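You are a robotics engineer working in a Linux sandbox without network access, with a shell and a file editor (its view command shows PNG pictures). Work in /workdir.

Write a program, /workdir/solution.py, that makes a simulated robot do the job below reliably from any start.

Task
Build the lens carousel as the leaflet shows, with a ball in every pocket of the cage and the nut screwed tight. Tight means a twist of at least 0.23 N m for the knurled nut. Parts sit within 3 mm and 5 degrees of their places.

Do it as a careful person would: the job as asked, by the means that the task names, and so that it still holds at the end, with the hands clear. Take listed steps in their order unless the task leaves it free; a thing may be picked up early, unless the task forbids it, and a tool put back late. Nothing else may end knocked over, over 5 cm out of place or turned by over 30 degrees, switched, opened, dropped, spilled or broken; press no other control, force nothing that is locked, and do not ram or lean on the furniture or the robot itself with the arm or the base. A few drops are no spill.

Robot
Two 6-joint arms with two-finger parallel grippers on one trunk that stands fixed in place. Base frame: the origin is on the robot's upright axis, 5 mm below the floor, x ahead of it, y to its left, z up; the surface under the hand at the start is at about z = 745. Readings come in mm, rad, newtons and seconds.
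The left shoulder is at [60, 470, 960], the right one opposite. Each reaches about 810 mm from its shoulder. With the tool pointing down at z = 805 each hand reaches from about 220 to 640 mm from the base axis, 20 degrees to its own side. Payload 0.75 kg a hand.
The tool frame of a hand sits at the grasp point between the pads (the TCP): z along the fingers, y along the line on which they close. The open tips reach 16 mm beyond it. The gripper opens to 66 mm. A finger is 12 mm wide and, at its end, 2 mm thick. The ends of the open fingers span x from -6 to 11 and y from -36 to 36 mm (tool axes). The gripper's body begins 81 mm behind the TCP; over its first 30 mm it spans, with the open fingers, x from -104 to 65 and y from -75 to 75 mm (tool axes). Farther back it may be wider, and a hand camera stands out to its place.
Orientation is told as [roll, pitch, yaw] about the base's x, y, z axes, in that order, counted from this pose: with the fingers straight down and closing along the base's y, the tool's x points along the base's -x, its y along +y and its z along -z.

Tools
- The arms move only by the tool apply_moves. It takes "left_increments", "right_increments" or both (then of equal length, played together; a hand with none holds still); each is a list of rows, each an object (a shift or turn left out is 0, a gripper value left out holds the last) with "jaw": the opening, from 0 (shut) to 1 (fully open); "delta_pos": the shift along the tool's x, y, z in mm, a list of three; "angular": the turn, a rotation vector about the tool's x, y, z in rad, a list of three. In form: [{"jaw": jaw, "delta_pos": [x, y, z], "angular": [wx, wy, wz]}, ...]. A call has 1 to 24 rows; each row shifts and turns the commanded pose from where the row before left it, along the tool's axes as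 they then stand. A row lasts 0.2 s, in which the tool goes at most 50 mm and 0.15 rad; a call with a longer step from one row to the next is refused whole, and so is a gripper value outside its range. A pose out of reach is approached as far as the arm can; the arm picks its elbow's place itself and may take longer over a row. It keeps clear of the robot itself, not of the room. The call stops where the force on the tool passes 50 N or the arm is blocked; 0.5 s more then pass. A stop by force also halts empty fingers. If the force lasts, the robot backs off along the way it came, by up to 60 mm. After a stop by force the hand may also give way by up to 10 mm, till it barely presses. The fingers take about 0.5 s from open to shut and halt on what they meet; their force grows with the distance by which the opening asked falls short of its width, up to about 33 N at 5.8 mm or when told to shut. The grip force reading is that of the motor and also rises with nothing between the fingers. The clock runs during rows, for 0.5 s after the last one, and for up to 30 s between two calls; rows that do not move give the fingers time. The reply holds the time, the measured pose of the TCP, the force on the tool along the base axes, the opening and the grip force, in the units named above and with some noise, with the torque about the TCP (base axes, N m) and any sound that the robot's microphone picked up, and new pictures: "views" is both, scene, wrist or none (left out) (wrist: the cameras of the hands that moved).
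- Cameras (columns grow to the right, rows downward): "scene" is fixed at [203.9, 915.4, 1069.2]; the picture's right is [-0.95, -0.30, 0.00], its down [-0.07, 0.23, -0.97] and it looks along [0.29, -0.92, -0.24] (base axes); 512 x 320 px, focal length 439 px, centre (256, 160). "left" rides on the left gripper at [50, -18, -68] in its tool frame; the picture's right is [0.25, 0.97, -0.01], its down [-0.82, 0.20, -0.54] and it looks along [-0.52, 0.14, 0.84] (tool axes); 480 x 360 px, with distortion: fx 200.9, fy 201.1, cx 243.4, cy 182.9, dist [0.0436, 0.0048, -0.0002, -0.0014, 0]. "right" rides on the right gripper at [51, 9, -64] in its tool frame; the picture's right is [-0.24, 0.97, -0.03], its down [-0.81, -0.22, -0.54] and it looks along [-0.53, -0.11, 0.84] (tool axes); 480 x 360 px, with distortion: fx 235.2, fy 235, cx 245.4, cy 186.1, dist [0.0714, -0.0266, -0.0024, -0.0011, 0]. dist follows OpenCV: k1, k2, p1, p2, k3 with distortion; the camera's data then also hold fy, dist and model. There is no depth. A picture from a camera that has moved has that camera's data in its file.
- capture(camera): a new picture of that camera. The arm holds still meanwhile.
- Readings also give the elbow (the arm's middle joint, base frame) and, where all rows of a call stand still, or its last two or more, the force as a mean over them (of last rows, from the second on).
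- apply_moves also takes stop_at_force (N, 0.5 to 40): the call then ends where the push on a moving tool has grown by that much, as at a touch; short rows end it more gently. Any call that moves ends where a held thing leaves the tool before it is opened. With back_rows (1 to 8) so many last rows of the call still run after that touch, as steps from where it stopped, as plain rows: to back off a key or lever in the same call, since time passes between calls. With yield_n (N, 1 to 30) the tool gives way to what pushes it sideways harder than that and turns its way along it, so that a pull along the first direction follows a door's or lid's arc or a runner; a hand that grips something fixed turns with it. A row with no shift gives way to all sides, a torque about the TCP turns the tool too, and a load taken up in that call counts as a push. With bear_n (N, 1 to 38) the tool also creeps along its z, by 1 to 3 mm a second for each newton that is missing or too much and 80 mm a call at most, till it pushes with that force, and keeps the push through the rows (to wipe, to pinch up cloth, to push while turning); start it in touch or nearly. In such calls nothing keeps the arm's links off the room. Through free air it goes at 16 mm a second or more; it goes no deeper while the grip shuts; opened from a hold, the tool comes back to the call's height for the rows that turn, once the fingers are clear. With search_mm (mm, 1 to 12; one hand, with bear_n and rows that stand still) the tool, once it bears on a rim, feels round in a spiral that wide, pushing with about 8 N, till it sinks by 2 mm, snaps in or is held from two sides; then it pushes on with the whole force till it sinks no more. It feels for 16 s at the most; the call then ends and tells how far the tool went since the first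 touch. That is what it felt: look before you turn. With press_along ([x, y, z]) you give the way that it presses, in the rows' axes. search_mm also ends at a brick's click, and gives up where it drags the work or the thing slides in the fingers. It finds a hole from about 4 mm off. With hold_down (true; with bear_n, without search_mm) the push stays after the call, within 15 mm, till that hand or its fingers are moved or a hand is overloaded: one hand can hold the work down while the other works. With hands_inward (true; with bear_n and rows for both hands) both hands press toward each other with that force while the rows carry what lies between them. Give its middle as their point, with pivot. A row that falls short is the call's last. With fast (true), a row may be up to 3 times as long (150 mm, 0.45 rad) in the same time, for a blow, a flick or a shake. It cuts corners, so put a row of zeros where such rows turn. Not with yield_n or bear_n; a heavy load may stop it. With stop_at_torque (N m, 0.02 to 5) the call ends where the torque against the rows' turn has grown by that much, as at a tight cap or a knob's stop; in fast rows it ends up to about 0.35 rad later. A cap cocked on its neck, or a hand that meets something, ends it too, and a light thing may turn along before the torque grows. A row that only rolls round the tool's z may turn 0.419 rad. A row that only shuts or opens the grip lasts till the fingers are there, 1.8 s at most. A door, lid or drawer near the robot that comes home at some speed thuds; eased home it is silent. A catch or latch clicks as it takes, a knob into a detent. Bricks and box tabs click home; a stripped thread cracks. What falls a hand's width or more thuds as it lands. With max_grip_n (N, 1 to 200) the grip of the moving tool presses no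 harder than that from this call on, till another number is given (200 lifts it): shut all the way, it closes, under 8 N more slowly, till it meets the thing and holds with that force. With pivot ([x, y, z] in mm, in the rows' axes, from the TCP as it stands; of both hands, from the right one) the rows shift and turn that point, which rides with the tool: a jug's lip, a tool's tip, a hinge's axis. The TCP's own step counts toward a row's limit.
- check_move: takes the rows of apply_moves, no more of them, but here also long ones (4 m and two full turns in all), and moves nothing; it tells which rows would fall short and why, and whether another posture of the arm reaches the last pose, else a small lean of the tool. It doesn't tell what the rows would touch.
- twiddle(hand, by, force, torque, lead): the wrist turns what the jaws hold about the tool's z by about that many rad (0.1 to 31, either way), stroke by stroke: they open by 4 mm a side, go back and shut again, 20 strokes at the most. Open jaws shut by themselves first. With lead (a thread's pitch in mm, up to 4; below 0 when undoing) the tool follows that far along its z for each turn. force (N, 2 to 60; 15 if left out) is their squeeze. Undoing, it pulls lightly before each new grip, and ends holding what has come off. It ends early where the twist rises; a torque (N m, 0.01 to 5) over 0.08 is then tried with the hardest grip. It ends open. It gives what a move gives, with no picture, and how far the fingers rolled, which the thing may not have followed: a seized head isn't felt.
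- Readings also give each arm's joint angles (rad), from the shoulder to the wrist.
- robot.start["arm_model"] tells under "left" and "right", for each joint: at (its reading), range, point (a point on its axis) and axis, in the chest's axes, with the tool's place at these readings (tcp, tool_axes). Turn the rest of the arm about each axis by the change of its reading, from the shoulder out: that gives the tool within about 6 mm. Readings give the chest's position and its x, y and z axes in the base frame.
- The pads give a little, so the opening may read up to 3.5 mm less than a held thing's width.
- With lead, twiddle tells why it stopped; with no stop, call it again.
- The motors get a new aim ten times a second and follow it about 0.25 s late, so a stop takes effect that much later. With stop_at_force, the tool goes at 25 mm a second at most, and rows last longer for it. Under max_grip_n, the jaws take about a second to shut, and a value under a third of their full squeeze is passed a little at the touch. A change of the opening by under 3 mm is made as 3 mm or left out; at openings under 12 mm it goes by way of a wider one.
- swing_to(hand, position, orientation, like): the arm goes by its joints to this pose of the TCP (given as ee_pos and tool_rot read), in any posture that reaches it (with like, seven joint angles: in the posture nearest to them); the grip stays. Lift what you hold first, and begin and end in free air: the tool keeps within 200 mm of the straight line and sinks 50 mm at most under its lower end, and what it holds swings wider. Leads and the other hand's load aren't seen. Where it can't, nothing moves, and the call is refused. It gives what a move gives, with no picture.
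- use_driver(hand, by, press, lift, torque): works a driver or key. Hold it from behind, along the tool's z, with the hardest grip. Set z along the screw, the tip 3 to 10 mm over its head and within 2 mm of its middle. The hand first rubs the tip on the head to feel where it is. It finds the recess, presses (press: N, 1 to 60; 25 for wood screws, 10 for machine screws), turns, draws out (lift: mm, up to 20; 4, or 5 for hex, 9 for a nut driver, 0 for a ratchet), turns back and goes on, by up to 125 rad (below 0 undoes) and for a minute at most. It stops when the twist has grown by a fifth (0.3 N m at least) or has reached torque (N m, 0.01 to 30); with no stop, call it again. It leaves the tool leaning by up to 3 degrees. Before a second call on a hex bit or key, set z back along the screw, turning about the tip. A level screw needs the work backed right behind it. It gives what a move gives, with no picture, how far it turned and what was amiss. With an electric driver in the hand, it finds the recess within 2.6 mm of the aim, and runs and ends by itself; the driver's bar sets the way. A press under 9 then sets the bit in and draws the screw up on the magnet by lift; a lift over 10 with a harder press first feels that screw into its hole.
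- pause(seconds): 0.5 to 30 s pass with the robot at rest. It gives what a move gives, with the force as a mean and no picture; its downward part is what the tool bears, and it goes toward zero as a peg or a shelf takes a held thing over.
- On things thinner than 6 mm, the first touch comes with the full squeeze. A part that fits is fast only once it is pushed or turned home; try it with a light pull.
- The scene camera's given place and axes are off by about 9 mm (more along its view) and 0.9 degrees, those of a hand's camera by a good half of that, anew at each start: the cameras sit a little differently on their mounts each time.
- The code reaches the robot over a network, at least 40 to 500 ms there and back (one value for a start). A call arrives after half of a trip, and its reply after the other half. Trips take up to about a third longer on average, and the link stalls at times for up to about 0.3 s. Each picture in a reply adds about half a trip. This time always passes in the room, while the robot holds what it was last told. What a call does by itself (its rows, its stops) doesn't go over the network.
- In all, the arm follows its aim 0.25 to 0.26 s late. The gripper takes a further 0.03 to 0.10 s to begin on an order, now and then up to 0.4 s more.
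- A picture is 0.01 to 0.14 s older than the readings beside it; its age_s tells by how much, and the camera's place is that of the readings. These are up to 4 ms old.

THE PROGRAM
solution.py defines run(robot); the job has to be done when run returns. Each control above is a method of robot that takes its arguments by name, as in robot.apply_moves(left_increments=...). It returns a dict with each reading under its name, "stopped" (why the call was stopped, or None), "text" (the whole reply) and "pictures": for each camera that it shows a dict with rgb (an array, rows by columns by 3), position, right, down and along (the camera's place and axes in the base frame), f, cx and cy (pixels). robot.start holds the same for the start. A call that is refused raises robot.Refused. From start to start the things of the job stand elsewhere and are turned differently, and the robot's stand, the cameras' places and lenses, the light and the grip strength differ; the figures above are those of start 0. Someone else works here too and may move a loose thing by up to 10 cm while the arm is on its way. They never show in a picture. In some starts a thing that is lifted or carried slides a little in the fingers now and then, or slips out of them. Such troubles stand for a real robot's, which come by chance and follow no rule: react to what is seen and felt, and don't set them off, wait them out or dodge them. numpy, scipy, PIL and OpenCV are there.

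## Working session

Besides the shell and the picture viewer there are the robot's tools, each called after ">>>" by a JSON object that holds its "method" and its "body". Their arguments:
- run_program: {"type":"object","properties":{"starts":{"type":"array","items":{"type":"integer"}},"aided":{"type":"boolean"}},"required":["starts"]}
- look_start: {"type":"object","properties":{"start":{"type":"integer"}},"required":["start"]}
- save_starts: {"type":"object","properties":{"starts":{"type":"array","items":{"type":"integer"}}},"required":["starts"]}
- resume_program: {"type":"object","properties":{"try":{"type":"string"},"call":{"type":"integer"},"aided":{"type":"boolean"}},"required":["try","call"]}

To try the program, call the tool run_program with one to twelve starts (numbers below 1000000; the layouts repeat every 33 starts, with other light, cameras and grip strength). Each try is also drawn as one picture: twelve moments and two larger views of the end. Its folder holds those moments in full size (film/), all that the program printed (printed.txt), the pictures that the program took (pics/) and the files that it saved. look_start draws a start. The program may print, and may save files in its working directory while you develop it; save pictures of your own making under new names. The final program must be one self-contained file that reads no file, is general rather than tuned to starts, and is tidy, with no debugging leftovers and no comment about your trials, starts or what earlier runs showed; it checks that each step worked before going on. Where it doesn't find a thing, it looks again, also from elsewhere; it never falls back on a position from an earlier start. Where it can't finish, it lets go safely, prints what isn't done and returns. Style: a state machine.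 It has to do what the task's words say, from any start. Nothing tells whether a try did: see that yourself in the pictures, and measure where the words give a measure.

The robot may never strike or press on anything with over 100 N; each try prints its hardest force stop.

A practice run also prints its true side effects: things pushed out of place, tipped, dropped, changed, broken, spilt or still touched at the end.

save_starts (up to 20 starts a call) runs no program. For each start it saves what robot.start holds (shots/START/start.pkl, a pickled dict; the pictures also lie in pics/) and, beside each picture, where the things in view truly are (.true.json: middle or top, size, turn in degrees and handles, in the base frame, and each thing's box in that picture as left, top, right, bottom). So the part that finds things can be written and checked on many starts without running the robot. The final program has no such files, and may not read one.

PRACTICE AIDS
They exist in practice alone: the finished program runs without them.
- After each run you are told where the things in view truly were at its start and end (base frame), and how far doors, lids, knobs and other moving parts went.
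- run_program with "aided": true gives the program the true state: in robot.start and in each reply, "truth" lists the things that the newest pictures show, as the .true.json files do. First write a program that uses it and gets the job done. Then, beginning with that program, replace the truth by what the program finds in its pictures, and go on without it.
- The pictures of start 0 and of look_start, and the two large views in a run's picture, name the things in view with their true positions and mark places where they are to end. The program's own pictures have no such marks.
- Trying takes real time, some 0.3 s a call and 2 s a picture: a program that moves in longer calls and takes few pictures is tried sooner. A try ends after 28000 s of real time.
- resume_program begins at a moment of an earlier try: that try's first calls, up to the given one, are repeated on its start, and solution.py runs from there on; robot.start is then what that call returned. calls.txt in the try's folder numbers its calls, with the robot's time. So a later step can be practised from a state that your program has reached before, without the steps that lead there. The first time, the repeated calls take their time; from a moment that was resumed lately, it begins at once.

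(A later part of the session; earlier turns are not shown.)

```bash
cd /workdir && cat src/e_hand.py; grep -n "left the tool\|stop" runs/041_start165/calls.txt | head -20; head -5 runs/041_start165/calls.txt; ls runs/041_start165/film
```

```text
# ---------------------------------------------------------------- hands

@dataclass(frozen=True)
class Grip:
    """How a part is held, at nominal size."""
    width: float  # of what is between the pads
    height: float  # of the fingertips' lowest corner over the part's foot, or over a toppled part's middle
    room: float  # how much wider the jaws open to take it
    aside: float = 0.0  # how far from its axis it is taken


GRIPS = {BASE: Grip(8, 34, 22), RACE: Grip(22.5, 1, 18, 44.7), BUSH: Grip(16, 22, 16), CAGE: Grip(28, 5.5, 16),
         BALL: Grip(16, 4.2, 9), DISC: Grip(28, 3.5, 16), PLATTER: Grip(45, 13.5, 16), WASHER: Grip(28, -2.5, 13),
         NUT: Grip(32, 4, 12), TOPPLED: Grip(16, -4.5, 14)}
HEAVY = (RACE, DISC, PLATTER)
LEANS = 0.08 * np.r_[0:11, -2:-9:-2]
UTMOST_LEANS = -0.64, 1.0  # at which the gripper stays off the table while it holds the upright bush
REGRIP = 3.0  # the cost of having to take a part twice


def hold_pose(part, heading, lean, side=1):
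    """The hand's pose when it holds the part."""
    grip = GRIPS[part.kind]
    foot, slant = (part.middle, np.eye(3)) if part.kind is TOPPLED else (part.foot, turn(np.cross(UP, part.axes[:, 2])))
    offset = part.size * np.array([0, side * grip.aside, grip.height]) + [7 * np.sin(lean), 0, 5.6 * abs(np.sin(lean))]
    return foot + slant @ turn(heading * UP) @ offset, slant @ attitude(heading, lean)


def righting_lean(axis):
    """The lean at which a bush with this axis in the hand's frame is upright enough to stand, or None."""
    lean = np.arctan2(-axis[0], -axis[2])
    return np.clip(lean, *UTMOST_LEANS) if abs(np.clip(lean, *UTMOST_LEANS) - lean) < 0.16 else None


def jaw_opening(part):
    return GRIPS[part.kind].width * part.size + GRIPS[part.kind].room


class Hand:
    """An arm with its camera and its load, moving among the things of the scene."""

    def __init__(self, robot, side):
        self.arm = Arm(robot, side)
        self.camera = Camera(self.arm)
        self.scene = None
        self.load = None  # the part that is held, placed in the fingertips' frame
        self.source = None  # while it can be put back: that part as it lay, and the hand's axes when it took it
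        self.lifting_reach = 535.0  # of the wrist; beyond it the shoulder may be too weak for a wide part

    def carried(self, pose=None):
        tip, axes = pose or self.arm.pose()
        return replace(self.load, foot=tip + axes @ self.load.foot, axes=axes @ self.load.axes)

    def note_load(self, part):
        tip, axes = self.arm.pose()
        self.load = replace(part, foot=(part.foot - tip) @ axes, axes=axes.T @ part.axes)

    def clearance(self, obstacles, pose, opening, loaded=True):
        """How far the fingers, the gripper's body, the camera and the load stay from the obstacles."""
        tip, axes = pose
        points = (obstacles - tip) @ axes
        x, y, depth = points[:, 0], abs(points[:, 1]), -points[:, 2]
        fingers = [-depth, depth - 95, x - np.minimum(5.6 + 0.3 * depth, 24), -x - np.minimum(4 + 0.5 * depth, 35),
                   y - opening / 2 - np.minimum(2.2 + 0.45 * depth, 27.5), opening / 2 + 0.09 * depth - y]
        body = [92 - depth, abs(x) - 38, y - 75]
        handle = [112 - depth, x, -135 - x, y - 45]
        gaps = [np.max(box, 0).min() for box in (fingers, body, handle)]
        gaps.append(np.linalg.norm(points - (self.camera.place - TIP), axis=1).min() - 16)
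        gaps.append(tip[2] + ((HULL[HULL[:, 2] < -50] - TIP) @ axes[2]).min() - self.scene.table - 20)
        if self.load and loaded:
            gaps.append(self.carried(pose).distance(obstacles).min())
        return min(gaps)

    def stance(self, part, leans, sides=(1,), lift=30.0, stack=True, drawbacks=None):
        """The best way for this hand to hold a part where it is: cost, heading, lean and side."""
        obstacles = self.scene.obstacles(part, stack)
        obstacles = obstacles[np.argsort(flat(obstacles - part.foot) - obstacles[:, 2])[:1200]]
        outward = bearing(part.foot - self.arm.shoulder)
        best = np.inf, outward, leans[0], sides[0]
        for lean, side, swing in lattice(leans, sides, sorted(np.linspace(-2.6, 2.6, 27), key=abs)):
            cost = lean ** 2 + 0.02 * swing ** 2 + 0.1 * (abs(swing) > 1.7)
            if cost >= best[0]:
                continue
            tip, axes = pose = hold_pose(part, outward + swing, lean, side)
            if self.arm.reaches(tip + lift * UP, axes) and self.arm.reaches(tip, axes):
                cost += 0.02 * max(0, 6 - self.clearance(obstacles, pose, jaw_opening(part), False)) ** 2
                if part.kind in HEAVY:
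                    cost += 0.0004 * max(0, flat(self.arm.wrist(*pose)) - self.lifting_reach) ** 2
                best = min(best, (cost + (drawbacks(pose) if drawbacks else 0), outward + swing, lean, side))
        return best

    def stance_across(self, bush):
        """The best way to hold a toppled bush: across its axis, and if possible so slanted that it can be stood up."""
        def drawbacks(pose):
            axis = bush.axes[:, 2] @ pose[1]
            return np.inf if abs(axis[1]) > 0.11 else REGRIP * (righting_lean(axis) is None)

        return self.stance(bush, LEANS, drawbacks=drawbacks)

    def travel(self, tip, axes, step=45.0):
        """Up, over and down, at the lowest height at which hand and load clear everything."""
        arm, obstacles = self.arm, self.scene.obstacles()
        start, start_axes = arm.pose()
        floor = self.scene.table + (42 if BUSH in self.scene.stack else 68)
        floor += start[2] - self.carried().foot[2] if self.load else 0
        for height in np.arange(max(min(start[2], tip[2]), floor), self.scene.table + 330, 12):
            first, last = (arm.within_reach(at_height(point, max(height, point[2])), turned)
                           for point, turned in ((start, start_axes), (tip, axes)))
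            path = arm.path(arm.solve(*first), last, 18)
            if path and all(arm.crowding(q) < 3 and self.clearance(obstacles, arm.pose(q), arm.opening) > 13
                            for q in path):
                break
        else:
            raise Trouble(f"the {arm.side} hand finds no clear way")
        if first[0][2] > start[2] + 3:
            arm.move(*first, step=min(step, 18) if self.load else step)
        arm.move(*last, step=step)
        if last[0][2] > tip[2] + 3:
            arm.move(*arm.within_reach(tip, axes), step=25)

    def park(self):
        """Out of the other hand's way, facing the base."""
        tip = np.array([280, 500 * self.arm.sign, self.scene.table + 230])
        axes = attitude(bearing(self.scene.base.foot - tip))
        if np.linalg.norm(self.arm.tip - tip) > 40 or np.linalg.norm(self.arm.pose()[1] - axes) > 0.5:
            self.travel(tip, axes)
            self.arm.set_jaw(FULL_OPENING)

    def study(self, point, distance, swing=0.0, spread=30.0):
        """Two close views of a place, from as steeply above as the arm allows."""
        arm, obstacles, views = self.arm, self.scene.obstacles(), []
        heading = bearing(point - arm.shoulder) + swing
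        axes = attitude(heading, np.arcsin(np.clip((flat(point - arm.shoulder) - WRIST_REACH - 40) / 300, 0, 0.7)))
        side = np.sign((arm.tip - point) @ axes[:, 1] + 1e-6)
        if arm.tip[2] < self.scene.table + 95 and self.clearance(obstacles, arm.pose(), FULL_OPENING) < 8:
            self.rise(100)
        arm.set_jaw(FULL_OPENING)
        for aside in (spread * side, -spread * side):
            tip = point + axes @ ([0.45 * distance, aside, -distance] - (self.camera.place - TIP) * [1, 0, 1])
            while self.clearance(obstacles, arm.within_reach(tip, axes), arm.opening) < 14:
                tip += 4 * (UP - direction(heading))
            self.travel(*arm.within_reach(tip, axes))
            views.append(self.camera.look())
        return views

    def study_stack(self):
        return self.study(self.scene.base.world(30 * UP), 165)

    def rise(self, height):
        """Straight up to this height over the table."""
        tip, axes = self.arm.tip, self.arm.goal[1]
        if tip[2] < self.scene.table + height:
            self.arm.move(*self.arm.within_reach(at_height(tip, self.scene.table + height), axes), step=15)

    def drawbacks(self, part, views, swing):
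        """A cost for poses: what shows under the fingertips, and after a failed try, keeping to the old heading."""
        top = TopView(views, part.foot - 80, part.foot + 80, 0.8)
        tones, edges, _ = top.plane(part.foot[2] + 5)
        board = likeness(tones, WOOD) * (part.foot[2] < self.scene.table + 4)
        clutter = (np.hypot(*edges) + 0.6 * board) * (not part.kind.wide)
        reach = jaw_opening(part) / 2 + np.arange(-1, 6.0)
        soles = lattice(np.arange(-7, 9.0), np.r_[-reach, reach], [0])
        favoured = direction(bearing(part.foot - self.arm.shoulder) + 2 * swing)
        return lambda pose: (0.5 * sample(clutter, top.pixels(pose[0] + soles @ pose[1].T)).mean()
                             + abs(swing) * (favoured @ pose[1][:, 1]) ** 2)

    def close_on(self, part, tip, axes):
        """Lowers the open fingers round a part and shuts them."""
        arm = self.arm
        above = np.clip(part.foot[2] + part.size * part.kind.height - hold_pose(part, 0, 0)[0][2], 0, 25) + 5
        arm.set_jaw(jaw_opening(part))
        self.travel(tip + (above + 12) * UP, axes)
        arm.settle(tip + above * UP)
        if arm.descend(tip) > 4.5:
            raise Trouble(f"the fingers do not get down beside the {part.kind.name}")
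        arm.set_jaw(0)
        log('  grip', part.kind.name, arm.opening - GRIPS[part.kind].width * part.size, 'e', arm.tip - tip)  #D

    def holds(self, part):
        return -5.5 < self.arm.opening - GRIPS[part.kind].width * part.size < 2

    def check_grip(self, part):
        if not self.holds(part):
            raise Trouble(f"the {part.kind.name} is not in the fingers")

    def pick(self, part, tip, axes):
        self.close_on(part, tip, axes)
        self.check_grip(part)
        self.note_load(part)
        self.load.foot[1] = (part.foot - tip) @ axes[:, 1]  # the jaws have centred it
        self.source = part, axes
        self.scene.loose.remove(part)
        opening = self.arm.opening
        self.arm.move(*self.arm.within_reach(tip + 30 * UP, axes), step=10)
        if part.kind is BALL and self.arm.reading("force")[2] < -4.6 and abs(self.arm.opening - opening) > 0.05:
            raise Trouble("the board comes up with the ball")
        self.check_load()

    def check_load(self):
        """Measures how the load sits in the fingers; returns the view."""
        self.check_grip(self.load)
        view, guess = self.camera.look(), self.carried()

        def near(start):
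            return fit(start, [view], shift=2, rise=1.5, tilt=0.05 * (guess.kind is not BALL),
                       reaches=(12, 8, 5, 3, 2, 1.5) if guess.kind.wide else (6, 4, 2, 1.5))

        part = near(guess)
        if part.score < 0.35 and guess.kind is not BALL:
            slides = lattice(np.arange(-7, 7.1, 0.7), [0], np.arange(-3, 6.1, 1.5)) @ self.arm.pose()[1].T
            part = max(part, near(snap(guess, [view], slides)), key=lambda part: part.score)
        log('  load', part.kind.name, (part.foot - guess.foot) @ self.arm.pose()[1], 'at', (part.foot - self.arm.tip) @ self.arm.pose()[1], 'tilt', np.degrees(part.tilt), 'score', part.score, part.foot, truth(part.kind.name)[:1])  #D
        if part.score > 0.25:
            self.note_load(part)
        return view

    def pose_for(self, foot, axes=None):
        """The pose that brings the load's foot to a place; a tilted load is set upright."""
        if axes is None:
            axes = self.arm.goal[1]
        elif self.load.kind not in (BALL, TOPPLED):
            axes = turn(np.cross(axes @ self.load.axes[:, 2], UP)) @ axes
        return foot - axes @ self.load.foot, axes

    def let_go(self, wider=7.0):
        """Opens the jaws a little and draws the hand up."""
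        self.load = None
        self.arm.set_jaw(self.arm.opening + wider + 2)
        self.rise(100)

    def put_back(self):
        """Sets the load down where it was taken."""
        arm, (part, axes) = self.arm, self.source
        if flat(self.carried().foot - part.foot) > 40:
            self.travel(*self.pose_for(part.foot + 30 * UP, axes), step=20)
            arm.settle(self.pose_for(part.foot + 10 * UP)[0])
        arm.move(*arm.within_reach(*self.pose_for(part.foot, axes)), step=6, learn=0, press=2)
        self.scene.loose.append(self.carried())
        self.let_go()

    def set_down(self, part, axes):
        """Sets the load down elsewhere, with the hand turned as given, so that it comes to lie as that part."""
        tip = part.foot - axes @ self.load.foot
        self.travel(tip + 30 * UP, axes, step=20)
        self.arm.settle(tip + 14 * UP, 3, 2)
        self.arm.move(tip, step=5, learn=0, press=4)
        self.scene.loose.append(part)
        self.let_go()

    def feel_past(self, gate, spacing, steps=24):
        """Lowers the load past a rim; if it lands on it, slides it round in a spiral till it sinks."""
        turns = np.sqrt(np.arange(steps))
        press = flat(gate - self.arm.shoulder) / 55
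        self.arm.move(*self.pose_for(gate - 6 * UP), step=5, learn=0)
        for offset in 0.55 * spacing * turns[:, None] * direction(3.6 * turns):
            self.check_grip(self.load)
            if self.carried().foot[2] < gate[2] - 3:
                log('  past', self.load.kind.name, round((flat(offset) / 0.55 / spacing) ** 2), (self.carried().foot - gate) @ turn(bearing(-self.arm.goal[1][:, 0]) * UP), truth(self.load.kind.name), truth('base'))  #D
                return True
            self.arm.move(*self.pose_for(gate + offset), step=6, learn=SIDEWAYS_ONLY / 2, press=press)
        return False

    def lower(self, height):
        """Lowers the load along the spindle, to the given height or till it is held up."""
        while True:
            foot = self.carried().foot
            level = max(height, foot[2] - 14)
            self.arm.move(*self.pose_for(at_height(foot, level)), step=7, learn=SIDEWAYS_ONLY)
            if level == height or self.carried().foot[2] > level + 4.5:
                return
1 2.6 s apply_moves
2 4.3 s apply_moves
3 5.1 s apply_moves
4 6.9 s apply_moves
5 7.7 s apply_moves
00_0s.png
01_38s.png
02_114s.png
03_159s.png
04_220s.png
05_337s.png
06_464s.png
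07_709s.png
08_829s.png
09_968s.png
10_1191s.png
11_1377s.png
```

View /workdir/runs/041_start165/film.png

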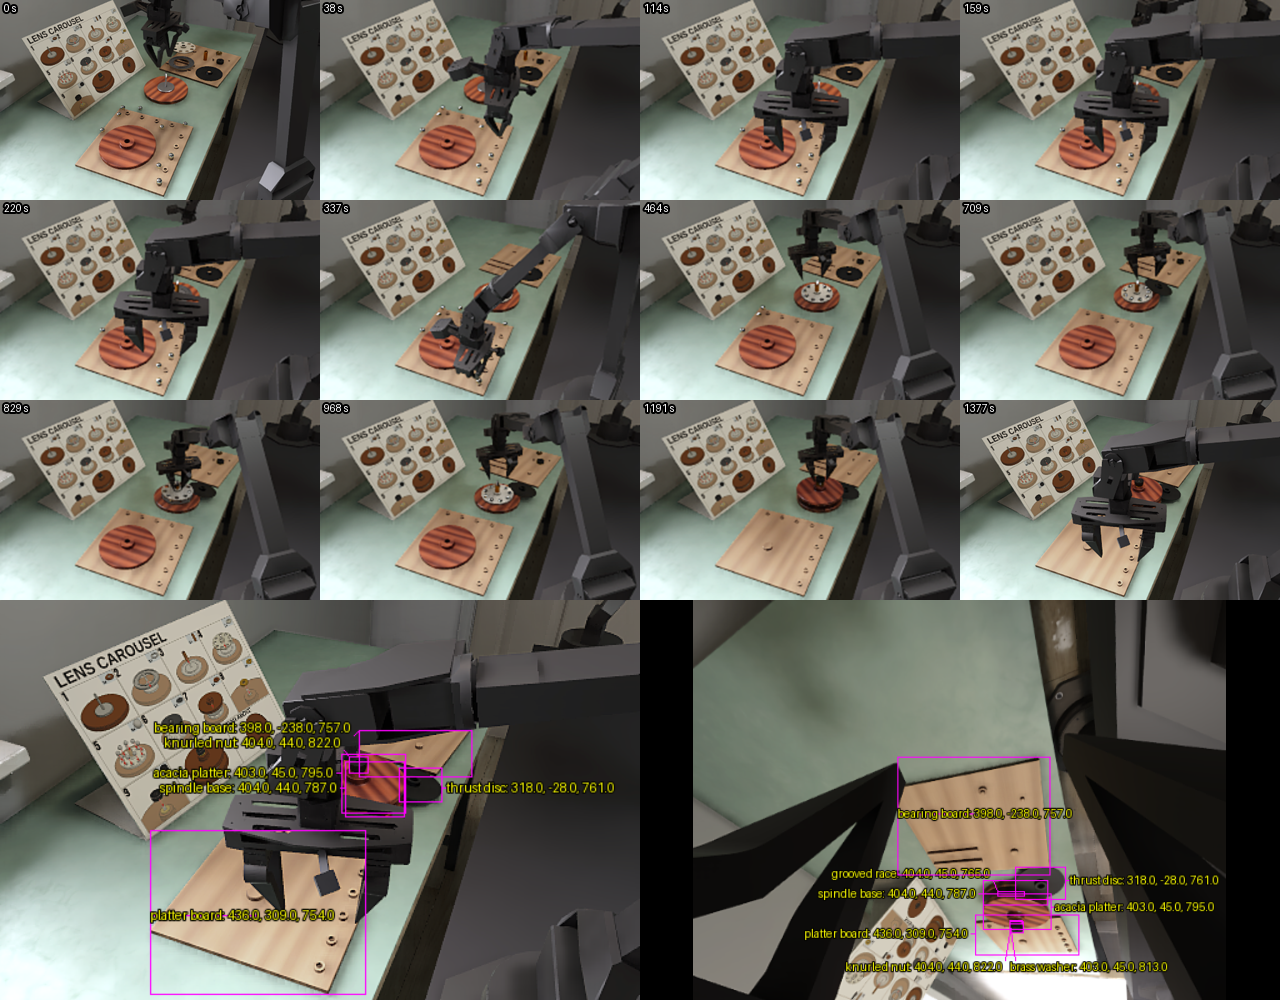

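```bash
cd /workdir && awk '$2>690 && $2<1010' runs/041_start165/calls.txt | awk '{printf "%s:%s:%s ", $1,$2,substr($4,1,3)}'; echo; ls runs/041_start165/pics | grep png | tr '\n' ' ' | tail -c 2000; cat dev/mont.py; cat dev/off.py
```

```text
503:690.8:app 504:692.1:app 505:693.2:app 506:694.2:app 507:695.5:app 508:697.2:app 509:698.2:app 510:699.1:app 511:700.0:app 512:701.1:app 513:702.0:app 514:703.6:app 515:704.4:app 516:705.6:app 517:706.5:app 518:707.5:app 519:708.5:app 520:709.4:app 521:710.5:app 522:711.4:app 523:712.7:app 524:713.8:app 525:714.9:app 526:715.9:app 527:717.0:app 528:718.5:app 529:720.0:app 530:720.9:app 531:722.2:app 532:723.1:app 533:723.9:app 534:724.8:app 535:725.9:app 536:726.8:app 537:727.6:app 538:728.7:app 539:729.5:app 540:730.9:app 541:732.0:app 542:733.0:app 543:734.1:app 544:735.2:app 545:736.2:app 546:737.3:app 547:738.5:app 548:739.4:app 549:740.8:app 550:742.2:app 551:743.3:app 552:744.4:app 553:745.2:app 554:746.3:app 555:747.2:app 556:748.7:app 557:749.8:app 558:750.6:app 559:751.9:app 560:753.6:app 561:754.6:app 562:755.6:app 563:756.4:app 564:757.6:app 565:758.4:app 566:759.7:app 567:760.8:app 568:761.6:app 569:762.5:app 570:763.7:app 571:765.4:app 572:766.3:app 573:767.2:app 574:768.0:app 575:769.2:app 576:770.1:app 577:771.6:app 578:772.9:app 579:773.9:app 580:775.2:app 581:777.0:app 582:778.0:app 583:779.0:app 584:779.9:app 585:781.0:app 586:781.8:app 587:783.2:app 588:784.2:app 589:785.3:app 590:786.8:app 591:788.4:app 592:789.4:app 593:790.3:app 594:791.2:app 595:792.4:app 596:793.2:app 597:794.8:app 598:795.7:app 599:796.9:app 600:797.7:app 601:798.7:app 602:800.6:app 603:801.5:app 604:802.6:app 605:803.5:app 606:804.8:app 607:806.4:app 608:807.5:app 609:808.5:app 610:809.6:app 611:810.5:app 612:811.3:app 613:812.8:app 614:814.3:app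 615:815.2:app 616:816.6:app 617:819.1:app 618:820.0:app 619:820.9:app 620:821.9:app 621:823.0:app 622:823.8:app 623:825.1:app 624:826.0:app 625:827.3:app 626:828.6:app 627:829.5:app 628:830.5:app 629:832.0:app 630:833.0:app 631:833.9:app 632:834.7:app 633:836.0:app 634:836.8:app 635:838.4:app 636:839.4:app 637:840.5:app 638:842.3:app 639:843.9:app 640:844.7:app 641:845.6:app 642:846.4:app 643:847.6:app 644:848.4:app 645:850.0:app 646:851.1:app 647:851.9:app 648:853.6:app 649:855.1:app 650:856.1:app 651:857.0:app 652:857.9:app 653:859.0:app 654:859.9:app 655:861.4:app 656:862.7:app 657:863.8:app 658:865.5:app 659:866.9:app 660:867.8:app 661:868.6:app 662:869.5:app 663:870.6:app 664:871.5:app 665:872.9:app 666:873.9:app 667:874.8:app 668:876.5:app 669:877.9:app 670:878.9:app 671:879.8:app 672:880.8:app 673:881.9:app 674:882.7:app 675:884.5:app 676:885.3:app 677:886.5:app 678:887.3:app 679:888.3:app 680:890.2:app 681:891.1:app 682:892.2:app 683:893.1:app 684:894.6:app 685:896.4:app 686:897.2:app 687:898.3:app 688:899.4:app 689:900.5:app 690:901.7:app 691:902.5:app 692:903.9:app 693:906.6:app 694:907.5:app 695:908.4:app 696:909.5:app 697:910.4:app 698:911.2:app 699:912.5:app 700:913.4:app 701:914.7:app 702:915.6:app 703:916.5:app 704:917.3:app 705:918.4:app 706:919.2:app 707:920.6:app 708:922.1:app 709:923.3:app 710:924.6:app 711:925.4:app 712:926.5:app 713:927.4:app 714:928.9:app 715:930.0:app 716:931.1:app 717:932.4:app 718:934.0:app 719:935.1:app 720:936.0:app 721:936.9:app 722:938.1:app 723:939.0:app 724:940.5:app 725:941.5:app 726:942.7:app 727:943.9:app 728:945.6:app 729:946.5:app 730:947.4:app 731:948.3:app 732:949.5:app 733:950.4:app 734:951.7:app 735:953.0:app 736:954.0:app 737:955.3:app 738:957.0:app 739:958.0:app 740:958.9:app 741:959.8:app 742:960.9:app 743:961.8:app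 744:963.4:app 745:964.4:app 746:965.5:app 747:966.7:app 748:968.4:app 749:969.2:app 750:970.1:app 751:970.9:app 752:972.0:app 753:972.9:app 754:974.4:app 755:975.2:app 756:976.4:app 757:977.2:app 758:978.7:app 759:979.6:app 760:980.9:app 761:981.7:app 762:982.7:app 763:984.2:app 764:985.1:app 765:985.9:app 766:987.0:app 767:987.9:app 768:989.2:app 769:990.8:app 770:991.8:app 771:992.9:app 772:993.9:app 773:995.4:app 774:996.2:app 775:997.8:app 776:998.8:app 777:1001.0:app 778:1002.5:app 779:1004.4:app 780:1005.4:app 781:1007.1:app 782:1008.0:app 783:1009.1:app 784:1009.9:app 
t.png 339_left.png 341_left.png 343_left.png 345_left.png 354_left.png 357_left.png 370_left.png 372_left.png 374_left.png 376_left.png 378_left.png 380_left.png 382_left.png 384_left.png 386_left.png 388_left.png 391_left.png 393_left.png 402_left.png 406_left.png 414_left.png 416_left.png 418_left.png 420_left.png 423_left.png 425_left.png 432_left.png 435_left.png 445_left.png 447_left.png 449_left.png 451_left.png 453_left.png 455_left.png 457_left.png 459_left.png 462_left.png 464_left.png 472_left.png 475_left.png 485_left.png 488_left.png 491_right.png 493_right.png 494_left.png 496_right.png 498_right.png 505_right.png 512_right.png 514_right.png 517_left.png 519_left.png 527_left.png 529_left.png 538_left.png 540_left.png 548_left.png 550_left.png 558_left.png 560_left.png 562_left.png 564_left.png 565_right.png 568_left.png 570_left.png 578_left.png 581_left.png 582_right.png 601_left.png 604_left.png 612_left.png 614_left.png 623_left.png 625_left.png 633_left.png 635_left.png 644_left.png 646_left.png 648_left.png 650_left.png 651_right.png 653_left.png 655_left.png 665_left.png 669_left.png 670_right.png 683_left.png 685_left.png 693_left.png 695_left.png 703_left.png 705_left.png 713_left.png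 715_left.png 724_left.png 726_left.png 728_left.png 730_left.png 731_right.png 733_left.png 735_left.png 743_left.png 746_left.png 747_right.png 764_left.png 766_left.png 774_left.png 776_left.png 784_left.png 786_left.png 794_left.png 796_left.png 805_left.png 807_left.png 809_left.png 811_left.png 813_left.png 815_left.png 816_right.png 819_left.png 821_left.png 828_left.png 836_left.png 838_left.png 840_left.png 842_left.png 843_right.png 845_left.png 848_left.png 855_left.png 858_left.png 859_right.png 878_left.png 880_left.png 883_right.png 885_right.png 887_right.png 889_right.png 897_right.png 899_right.png 911_right.png 913_right.png 915_right.png 917_right.png 924_right.png 926_right.png 966_right.png 983_right.png 985_right.png 988_left.png 990_left.png import cv2,sys,numpy as np
def mont(ims,cols,out,scale=1,labels=None):
    ims=[cv2.imread(i) if isinstance(i,str) else i for i in ims]
    if scale!=1: ims=[cv2.resize(i,None,fx=scale,fy=scale,interpolation=cv2.INTER_CUBIC if scale>1 else cv2.INTER_AREA) for i in ims]
    h=max(i.shape[0] for i in ims);w=max(i.shape[1] for i in ims)
    rows=(len(ims)+cols-1)//cols
    M=np.zeros((rows*h,cols*w,3),np.uint8)
    for k,i in enumerate(ims):
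        i=i.copy()
        if i.ndim==2: i=cv2.cvtColor(i,cv2.COLOR_GRAY2BGR)
        if labels: cv2.putText(i,str(labels[k]),(3,14),0,0.5,(0,255,255),1)
        M[k//cols*h:k//cols*h+i.shape[0],k%cols*w:k%cols*w+i.shape[1]]=i
    cv2.imwrite(out,M)
if __name__=='__main__':
    fs=sys.argv[4:]
    mont(fs,int(sys.argv[2]),sys.argv[1],float(sys.argv[3]),[f.split('/')[-1][:-4] for f in fs])
# offline harness: exec the sources, rebuild views from a log.pkl
import glob,pickle,types,sys,time
import numpy as np
sys.path.insert(0,'/workdir/dev')
from mont import mont
np.set_printoptions(precision=1,suppress=True,linewidth=220)
QUIET=[False]
def log(*a):
    if not QUIET[0]: print(*[round(float(x),2) if isinstance(x,(float,np.floating)) else x for x in a])
def truth(n): return ''
for _f in sorted(glob.glob('/workdir/src/[a-m]_*.py')): exec(compile(open(_f).read(),_f,'exec'))
def load(path,upto=None):
    L=pickle.load(open(f'/workdir/runs/{path}/log.pkl','rb'));rb=types.SimpleNamespace(start=L[0][2])
    arms=[Arm(rb,'right'),Arm(rb,'left')];cams={a.side:Camera(a) for a in arms};V=[];T={}
    for i,(n,k,o) in enumerate(L):
        if 'left_ee_pos' in o: last=o
        for h,p in (o.get('pictures') or {}).items():
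            if h in cams:
                cams[h].arm.read(last);v=View(cams[h],p);v.call=i;v.truth=o.get('truth') or [];V.append(v)
                if len(V)<=22:
                  for t in v.truth:
                    nm=t['name'].split()[-1];c=np.r_[t['centre'][:2],t['foot_top_z'][0] if nm!='ball' and t['tilt']<2 else t['centre'][2]-t['size'][2]/2,t['tilt'],t['yaw'],t['size'][0]]
                    if all(flat(c-d)>5 for d in T.setdefault(nm,[])): T[nm].append(c)
        if upto and len(V)>=upto: break
    return arms,cams,V,T
def calib(arms,cams,V):
    for c in cams.values(): c.fit_mount([v for v in V if v.camera is c])
    for v in V: v.update()
    return calibrate(arms,V)
def unview(d):
    v=View.__new__(View);v.camera=Camera.__new__(Camera);vars(v.camera).update(d["cam"]);v.camera.cast=d["cam"].get("cast",np.ones(3,np.float32));v.camera.acuity=d["cam"].get("acuity",0.3*(d["cam"].get("sharpness",.58)/.58)**1.5*(v.camera.focus[0]/220)**2.3);vars(v).update(d);v.colour=cv2.GaussianBlur(d["rgb"].astype(np.float32),(0,0),0.7)+25;return v
def unpart(t): return Part({k.name:k for k in GRIPS}[t[0]],*t[1:])
def studies(run,states=None):
    K={k.name:k for k in GRIPS}
    for d in pickle.load(open(f'/workdir/tmp/st_{run}.pkl','rb')):
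        if states and d['state'] not in states: continue
        s=Scene.__new__(Scene);vars(s).update(d['scene']);s.base=unpart(s.base);s.stack=[K[n] for n in s.stack];s.loose=[unpart(p) for p in s.loose];s.tried=[];s.leeway=5.;s.printed=d["scene"].get("printed",s.leaflet)
        V=[unview(v) for v in d['views']]
        for v in V: v.clear=v.camera.clear_pixels(v.opening)
        T={}
        for v in V:
            for t in v.truth:
                nm=t['name'].split()[-1];c=np.r_[t['centre'][:2],t['foot_top_z'][0] if nm!='ball' and t['tilt']<2 else t['centre'][2]-t['size'][2]/2,t['tilt'],t['yaw'],t['size'][0]]
                if all(flat(c-e)>5 for e in T.setdefault(nm,[])): T[nm].append(c)
        yield types.SimpleNamespace(state=d['state'],point=d['point'],views=V,scene=s,T=T,run=run)
def balance(V,paper,casts=None):
    casts=casts or {}
    for side in ('left','right'):
        W=[v for v in V if v.side==side]
        if not W: continue
        c=W[0].camera
        for v in W: v.camera=c;v.locate=lambda:None
        if side in casts:
            c.cast=casts[side]
            for v in W: v.update()
        else: c.fit_cast(W,paper);casts[side]=c.cast
    return casts
```

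```bash
cd /workdir/runs/041_start165/pics && python /workdir/dev/mont.py /workdir/tmp/m.png 4 0.8 505_right.png 512_right.png 514_right.png 517_left.png 519_left.png 527_left.png 558_left.png 568_left.png 578_left.png 581_left.png 601_left.png 604_left.png 665_left.png 743_left.png 807_left.png 828_left.png
```

```text
(no output)
```

View /workdir/tmp/m.png

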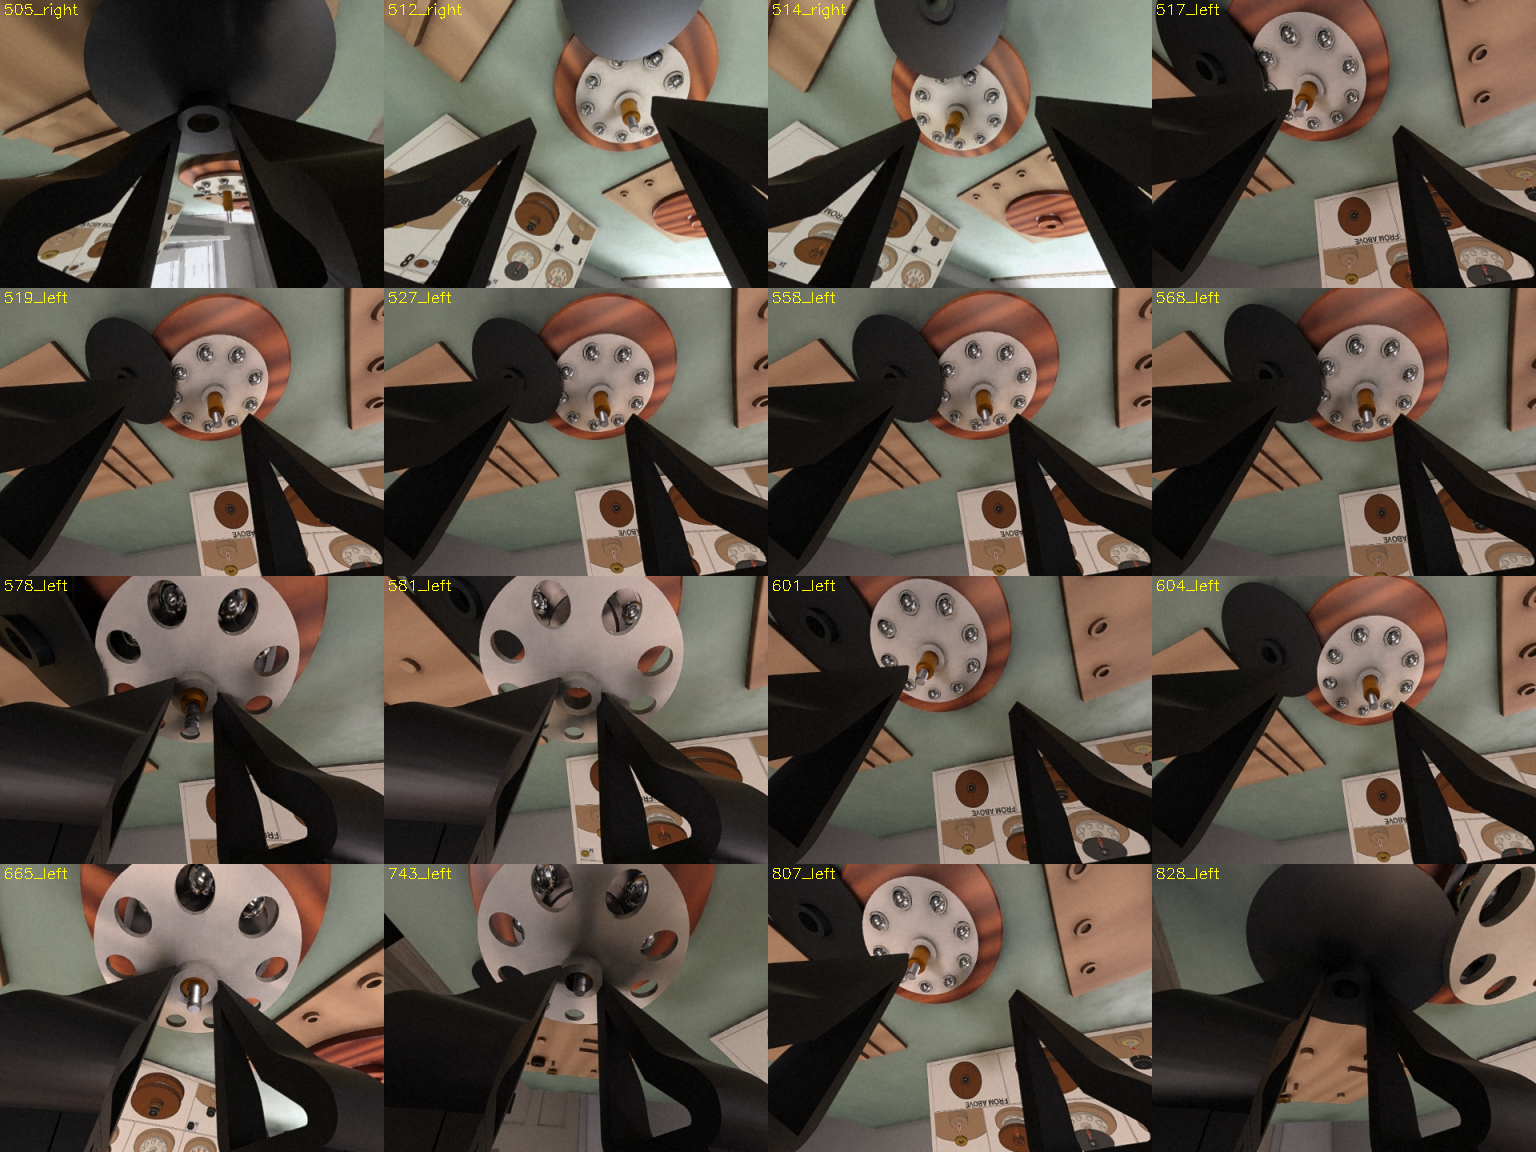

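```bash
cd /workdir/runs/041_start165/pics && python /workdir/dev/mont.py /workdir/tmp/m.png 4 0.8 813_left.png 815_left.png 819_left.png 821_left.png 828_left.png 836_left.png 838_left.png 840_left.png 842_left.png 843_right.png 845_left.png 855_left.png; cat /workdir/src/a_arm.py
```

```text
"""Builds the lens carousel: race, bush, cage, nine balls, thrust disc, platter, washer and nut.

All lengths are in mm and all angles in rad. A hand's pose is that of the point between its
fingertips, corrected for the joint errors that the cameras reveal.
"""
from dataclasses import dataclass, field, replace
from functools import lru_cache

import cv2
import numpy as np
from scipy.spatial import cKDTree
from scipy.spatial.transform import Rotation

UP = np.array([0.0, 0.0, 1.0])
FINGERS_DOWN = np.diag([-1.0, 1.0, -1.0])
TIP = np.array([2.0, 0.0, 16.0])
FULL_OPENING = 66.0
WRIST_NEAREST, WRIST_REACH, WRIST_ROLL = 175.0, 594.0, 2.92
PLATFORM_FRONT, PLATFORM_TOP = 189.0, 846.0  # of what the arms stand on, with a margin
JOINTS = [0, 1, 3, 4, 5, 6]
SIDEWAYS_ONLY = np.array([0.4, 0.4, 0, 0, 0, 0])
JOINT_STIFFNESS = np.array([120.0, 240.0, 240.0, 60.0, 100.0, 8.0])
JOINT_MARGINS = np.array([0.04, 0.01, 0.04, 0.04, 0.04, 0.04])
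JOINT_PLAY = np.array([0.002, 0.013, 0.007, 0.003, 0.005, 0.005])


class Trouble(Exception):
    """A step did not work out; the state machine decides what to try next."""


# ---------------------------------------------------------------- geometry

def turn(vector):
    return cv2.Rodrigues(np.asarray(vector, float))[0]


def turn_vector(rotation):
    return Rotation.from_matrix(rotation).as_rotvec()


def attitude(heading, lean=0.0):
    """Fingers down, facing the heading, with the tips swung forward by the lean."""
    return turn([0, 0, heading]) @ turn([0, -lean, 0]) @ FINGERS_DOWN


def direction(angle):
    return np.stack([np.cos(angle), np.sin(angle), np.zeros_like(angle)], -1)


def bearing(vector):
    return np.arctan2(vector[1], vector[0])


def flat(vector):
    """Horizontal length."""
    return np.hypot(vector[..., 0], vector[..., 1])


def at_height(point, z):
    return np.array([point[0], point[1], z], float)


def wrap(angle, period=2 * np.pi):
    return (angle + period / 2) % period - period / 2


def lattice(*axes):
    return np.stack(np.meshgrid(*axes, indexing="ij"), -1).reshape(-1, len(axes))


def robust_step(residuals, x, weight, width, stiffness, rest=0.0):
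    """One Gauss-Newton step under a Cauchy loss, with springs that pull x toward rest."""
    r = residuals(x)
    jacobian = np.array([(residuals(x + d) - r) / 0.01 for d in 0.01 * np.eye(len(x))]).T
    w = weight / (width ** 2 + r ** 2)
    normal = jacobian.T @ (jacobian * w[:, None]) + np.diag(stiffness)
    return x - np.linalg.solve(normal, jacobian.T @ (w * r) + stiffness * (x - rest))


# ---------------------------------------------------------------- arms

# Points on the open fingers, the gripper's body, the camera and the handle, in the tool frame.
HULL = np.vstack([*np.linspace(lattice([-2, 8], [-30, 30], [16]), lattice([-33, 26], [-56, 56], [-44]), 7),
                  lattice([-36, 40], np.linspace(-75, 75, 5), [-76, -104, -134]),
                  lattice([46], [-20, 20], [-60]), lattice([62], [-25, 25], [-80]),
                  lattice([-83, -133], [-45, 0, 45], [-96, -134])])


class Arm:
    """One arm: its kinematics, its readings, and moves that make up for its soft joints."""

    def __init__(self, robot, side):
        self.robot, self.side = robot, side
        self.sign = 1 if side == "left" else -1
        model, chest = robot.start["arm_model"][side], np.array(robot.start["chest position"])
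        self.home = np.array(model["at"])[JOINTS]
        self.limits = np.array(model["range"])[JOINTS]
        self.points = np.array(model["point"])[JOINTS] + chest
        self.axes = np.array(model["axis"])[JOINTS]
        self.axes /= np.linalg.norm(self.axes, axis=1, keepdims=True)
        self.home_tcp = np.array(model["tcp"]) + chest
        self.home_axes = turn(turn_vector(np.array(model["tool_axes"]).T))
        self.shoulder = self.points[1]
        self.lengths = np.linalg.norm(np.diff(self.points[[1, 2, 4]], axis=0), axis=1)
        self.tip_to_wrist = (self.points[4] - self.home_tcp) @ self.home_axes - TIP
        self.handedness = np.sign(self.axes[5] @ self.home_axes[:, 2])
        self.error = np.zeros(9)  # joint offsets in hundredths of a rad, then the stand's shift
        self.trim = np.zeros(6)  # what the command must exceed the goal by: shift, then turn
        self.flank = np.zeros(6)  # the side of its play that each joint was last driven to
        self.bend = np.zeros(6)  # how far the joints are sent on in order to press
        self.read(robot.start)
        self.command = self.chain(self.q)[:2]
        self.goal = self.pose()

    def chain(self, q):
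        """TCP position, tool axes and Jacobian at the given joint angles."""
        rotation, shift, points, axes = np.eye(3), np.zeros(3), [], []
        for point, axis, angle in zip(self.points, self.axes, q - self.home):
            points.append(rotation @ point + shift)
            axes.append(rotation @ axis)
            step = turn(axis * angle)
            shift = shift + rotation @ (point - step @ point)
            rotation = rotation @ step
        tcp = rotation @ self.home_tcp + shift
        jacobian = np.vstack([np.cross(axes, tcp - np.array(points)).T, np.array(axes).T])
        return tcp, rotation @ self.home_axes, jacobian

    def pose(self, q=None):
        tcp, axes, _ = self.chain((self.q if q is None else q) + self.error[:6] / 100)
        return tcp + self.error[6:] + axes @ TIP, axes

    @property
    def tip(self):
        return self.pose()[0]

    def wrist(self, tip, axes):
        """Where the wrist is for this pose, counted from the shoulder."""
        return tip - self.error[6:] + axes @ self.tip_to_wrist - self.shoulder

    def arm_angles(self, wrist):
        """Swing, shoulder and elbow angles for a place of the wrist, up to constants."""
        (upper, fore), span = self.lengths, np.linalg.norm(wrist)
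        lift = np.arcsin(wrist[2] / span) + np.arccos((upper ** 2 + span ** 2 - fore ** 2) / (2 * upper * span))
        bend = np.arccos((span ** 2 - upper ** 2 - fore ** 2) / (2 * upper * fore))
        return np.array([bearing(wrist) * self.axes[0, 2], -lift, bend])

    def solve(self, tip, axes):
        """Joint readings at which the hand has this pose, or None if it is out of reach."""
        wrist = self.wrist(tip, axes)
        if np.linalg.norm(wrist) > self.lengths.sum() - 2:
            return None
        q = self.home.copy()
        q[:3] += wrap(self.arm_angles(wrist) - self.arm_angles(self.points[4] - self.shoulder))
        frame = np.array([self.axes[3], self.axes[4], np.cross(self.axes[3], self.axes[4])])
        rest = self.home_axes @ self.chain(q)[1].T @ axes @ self.home_axes.T @ turn(self.axes[4] * self.home[4])
        q[3:] = wrap(Rotation.from_matrix(frame @ rest @ frame.T).as_euler("XYX") + self.home[3:] * [1, 0, 1])
        q -= self.error[:6] / 100
        q[5] = np.clip(q[5], -WRIST_ROLL, WRIST_ROLL)
        inside = (q > self.limits[:, 0] + JOINT_MARGINS) & (q < self.limits[:, 1] - JOINT_MARGINS)
        return q if inside.all() and q[4] > 0.1 else None

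    def crowding(self, q):
        """How far the hand intrudes on the robot's platform or on the foot of its own arm."""
        tcp, axes, _ = self.chain(q)
        points = tcp + HULL @ axes.T
        foot = np.interp(points[:, 2] - PLATFORM_TOP, [-10, 50], [136, 110]) - flat(points - self.shoulder)
        return (PLATFORM_FRONT - points[points[:, 2] < PLATFORM_TOP, 0]).max(initial=foot.max())

    def reaches(self, tip, axes):
        """Whether the pose is well within reach, clear of the robot and away from the wrist's singularity."""
        wrist = self.wrist(tip, axes)
        if np.linalg.norm(wrist) > WRIST_REACH or flat(wrist) < WRIST_NEAREST:
            return False
        q = self.solve(tip, axes)
        return (q is not None and q[1] < self.limits[1, 1] - 0.04 and abs(q[3]) < 2.2 and q[4] > 0.3
                and abs(q[5]) < 2.7 and self.crowding(q) < -2)

    def within_reach(self, tip, axes):
        """The pose, shifted if it is too far out or too near the robot."""
        for _ in range(5):
            wrist = self.wrist(tip, axes)
            radius = np.clip(flat(wrist), WRIST_NEAREST, np.sqrt(WRIST_REACH ** 2 - wrist[2] ** 2))
            tip = tip + (radius - flat(wrist)) * direction(bearing(wrist))
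            q = self.solve(tip, axes)
            if q is None or self.crowding(q) < 0:
                break
            tip = tip + [self.crowding(q) + 3, 0, 0]
        return tip, axes

    def read(self, reply):
        """Takes over a reply; the finer TCP reading refines the rounded joint angles."""
        self.reply = reply
        q = np.array(self.reading("joint angles"))[JOINTS]
        tcp, axes, jacobian = self.chain(q)
        measured = Rotation.from_euler("xyz", self.reading("tool_rot")).as_matrix() @ FINGERS_DOWN
        weight = np.repeat([10.0, 2000.0], 3)
        jacobian = jacobian * weight[:, None]
        gap = weight * np.r_[self.reading("ee_pos") - tcp, turn_vector(measured @ axes.T)]
        self.q = q + np.linalg.solve(jacobian.T @ jacobian + 4e6 * np.eye(6), jacobian.T @ gap)
        self.opening = self.reading("grip_width")

    def reading(self, name):
        return self.reply[f"{self.side}_{name}"]

    def play(self, rows, **options):
        """Sends rows; if they are cut short, it notes where the commanded pose has got to and gives up."""
        for first in range(0, len(rows), 24):
            self.read(self.robot.apply_moves(**{f"{self.side}_increments": rows[first:first + 24]}, **options))
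            short = [key for key in self.reply if key.startswith(f"{self.side} hand ")]
            if self.reply["stopped"]:
                log('   stop', self.side, self.reply["stopped"])  #D
                self.command, self.goal, self.bend = self.chain(self.q)[:2], self.pose(), np.zeros(6)
                raise Trouble(self.reply["stopped"])
            if short and "angular" in rows[first]:
                self.command, self.goal = self.command_for(self.q + self.bend), self.pose()
                raise Trouble(short[0])

    def command_for(self, q):
        """The pose to command so that the joints come to rest at these angles."""
        tcp, axes, _ = self.chain(q + self.flank * JOINT_PLAY)
        return tcp + self.trim[:3], turn(self.trim[3:]) @ axes

    def rows_to(self, tcp, axes):
        """Rows that take the commanded pose to the given one."""
        origin, origin_axes = self.command
        swing = turn_vector(origin_axes.T @ axes)
        count = int(max(np.linalg.norm(tcp - origin) / 49, np.linalg.norm(swing) / 0.145)) + 1
        rows = []
        for t in np.arange(1, count + 1) / count:
            here, now = self.command
            self.command = origin + (tcp - origin) * t, origin_axes @ turn(swing * t)
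            rows.append({"delta_pos": (now.T @ (self.command[0] - here)).tolist(),
                         "angular": turn_vector(now.T @ self.command[1]).tolist()})
        return rows

    def path(self, first, end, step):
        """Joint angles on the way from the given ones to a pose, or None if there is no way.

        The wrist circles the shoulder and the fingertips change their height evenly.
        """
        last = self.solve(*end)
        if first is None or last is None:
            return None
        start = self.pose(first)
        origin, target = (np.array([bearing(self.wrist(*pose)), flat(self.wrist(*pose)), pose[0][2]])
                          for pose in (start, end))
        count = int(max(np.linalg.norm(end[0] - start[0]) / step, abs(last - first).max() / 0.12)) + 1
        path = []
        for t in np.arange(1, count + 1) / count:
            axes = self.pose(first + (last - first) * t)[1]
            swing, radius, height = origin + (target - origin) * t
            path.append(self.solve(at_height(radius * direction(swing) - self.wrist(np.zeros(3), axes), height), axes))
        return None if any(q is None for q in path) else path

    def move(self, tip, axes=None, step=35.0, learn=0.7, press=0.0, slack=24.0):
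        """Goes to a pose and learns from where the hand came to rest; it gives up if that is off by the slack.

        With press, the joints are sent on by as much as a purely upward force would bend them back,
        which lets a free hand sink by that many mm and makes a blocked one push straight down.
        """
        tip, axes = np.array(tip, float), self.goal[1] if axes is None else axes
        path = self.path(self.q, (tip, axes), step)
        if path is None:
            raise Trouble(f"the {self.side} hand cannot get there")
        self.goal, before, rows = (tip, axes), self.q + self.bend, []
        for q in path:
            levers = self.chain(q)[2][2]
            self.bend = -press * (levers / JOINT_STIFFNESS) / (levers ** 2 / JOINT_STIFFNESS).sum()
            self.flank = np.clip(self.flank + (q + self.bend - before) / 0.001, -1, 1)
            before = q + self.bend
            rows += self.rows_to(*self.command_for(before))
        self.play(rows)
        here, now = self.pose()
        log('   mv', self.side[0], tip, 'e', here - tip, 'trim', self.trim[:3], 'F', self.reading('force'), self.opening, *([f'press {press}'] if press else []))  #D
        if np.linalg.norm(tip - here) > slack + press:
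            self.relax()
            raise Trouble(f"the {self.side} hand is held up")
        self.trim += learn * np.r_[np.clip(tip - here, -8, 8), turn_vector(axes @ now.T)]

    def relax(self):
        """Stops pushing against whatever the hand touches."""
        self.bend, self.flank = np.zeros(6), np.zeros(6)
        self.move(*self.pose(), slack=np.inf)

    def settle(self, tip, sideways=1.5, upright=2.0, tries=4):
        """Repeats a move until the fingertips rest within the tolerances."""
        for _ in range(tries):
            miss = self.tip - tip
            if flat(miss) < sideways and abs(miss[2]) < upright:
                break
            self.move(tip, step=12, learn=0.35, slack=14)

    def descend(self, tip):
        """Goes down to a place without bearing on what is in the way; returns by how much it stays above."""
        self.move(tip, step=10, learn=SIDEWAYS_ONLY)
        for _ in range(2):
            miss = self.tip - tip
            if (flat(miss) > 1.8 or abs(miss[2]) > 1.3) and self.reading("force")[2] < 22:
                self.move(self.goal[0] - np.clip(miss[2], -1.5, 2) * UP, learn=SIDEWAYS_ONLY)
        short = self.tip[2] - tip[2]
        if self.tip[2] > self.goal[0][2] + 4:
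            self.move(tip + (short + 0.5) * UP, learn=0)
        return short

    def roll(self, angle, step=0.41, **options):
        """Turns the last joint alone; a positive angle screws in."""
        count = int(abs(angle) / step) + 1
        self.command = self.command[0], self.command[1] @ turn(angle * UP)
        self.goal = self.goal[0], self.goal[1] @ turn(angle * UP)
        self.play([{"angular": [0, 0, angle / count]}] * count, **options)

    def roll_back(self):
        self.roll(0.07 - WRIST_ROLL - self.handedness * self.q[5])

    def note_roll(self):
        """Once it has moved freely after a stop on torque, the wrist shows how far it has been sent."""
        angle = turn_vector(self.command[1].T @ self.chain(self.q)[1])[2]
        log('  note_roll', 100 * angle)  #D
        self.command = self.command[0], self.command[1] @ turn(angle * UP)

    def set_jaw(self, opening):
        if abs(opening - self.opening) > 1.5:
            self.play([{"jaw": float(np.clip(opening / FULL_OPENING, 0, 1))}])

    def feel(self, name, count):
        """The upward part of the force or torque, as a mean over several readings."""
        values = []
        for _ in range(count):
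            self.play([{}])
            values.append(self.reading(name)[2])
        return np.mean(values)
```

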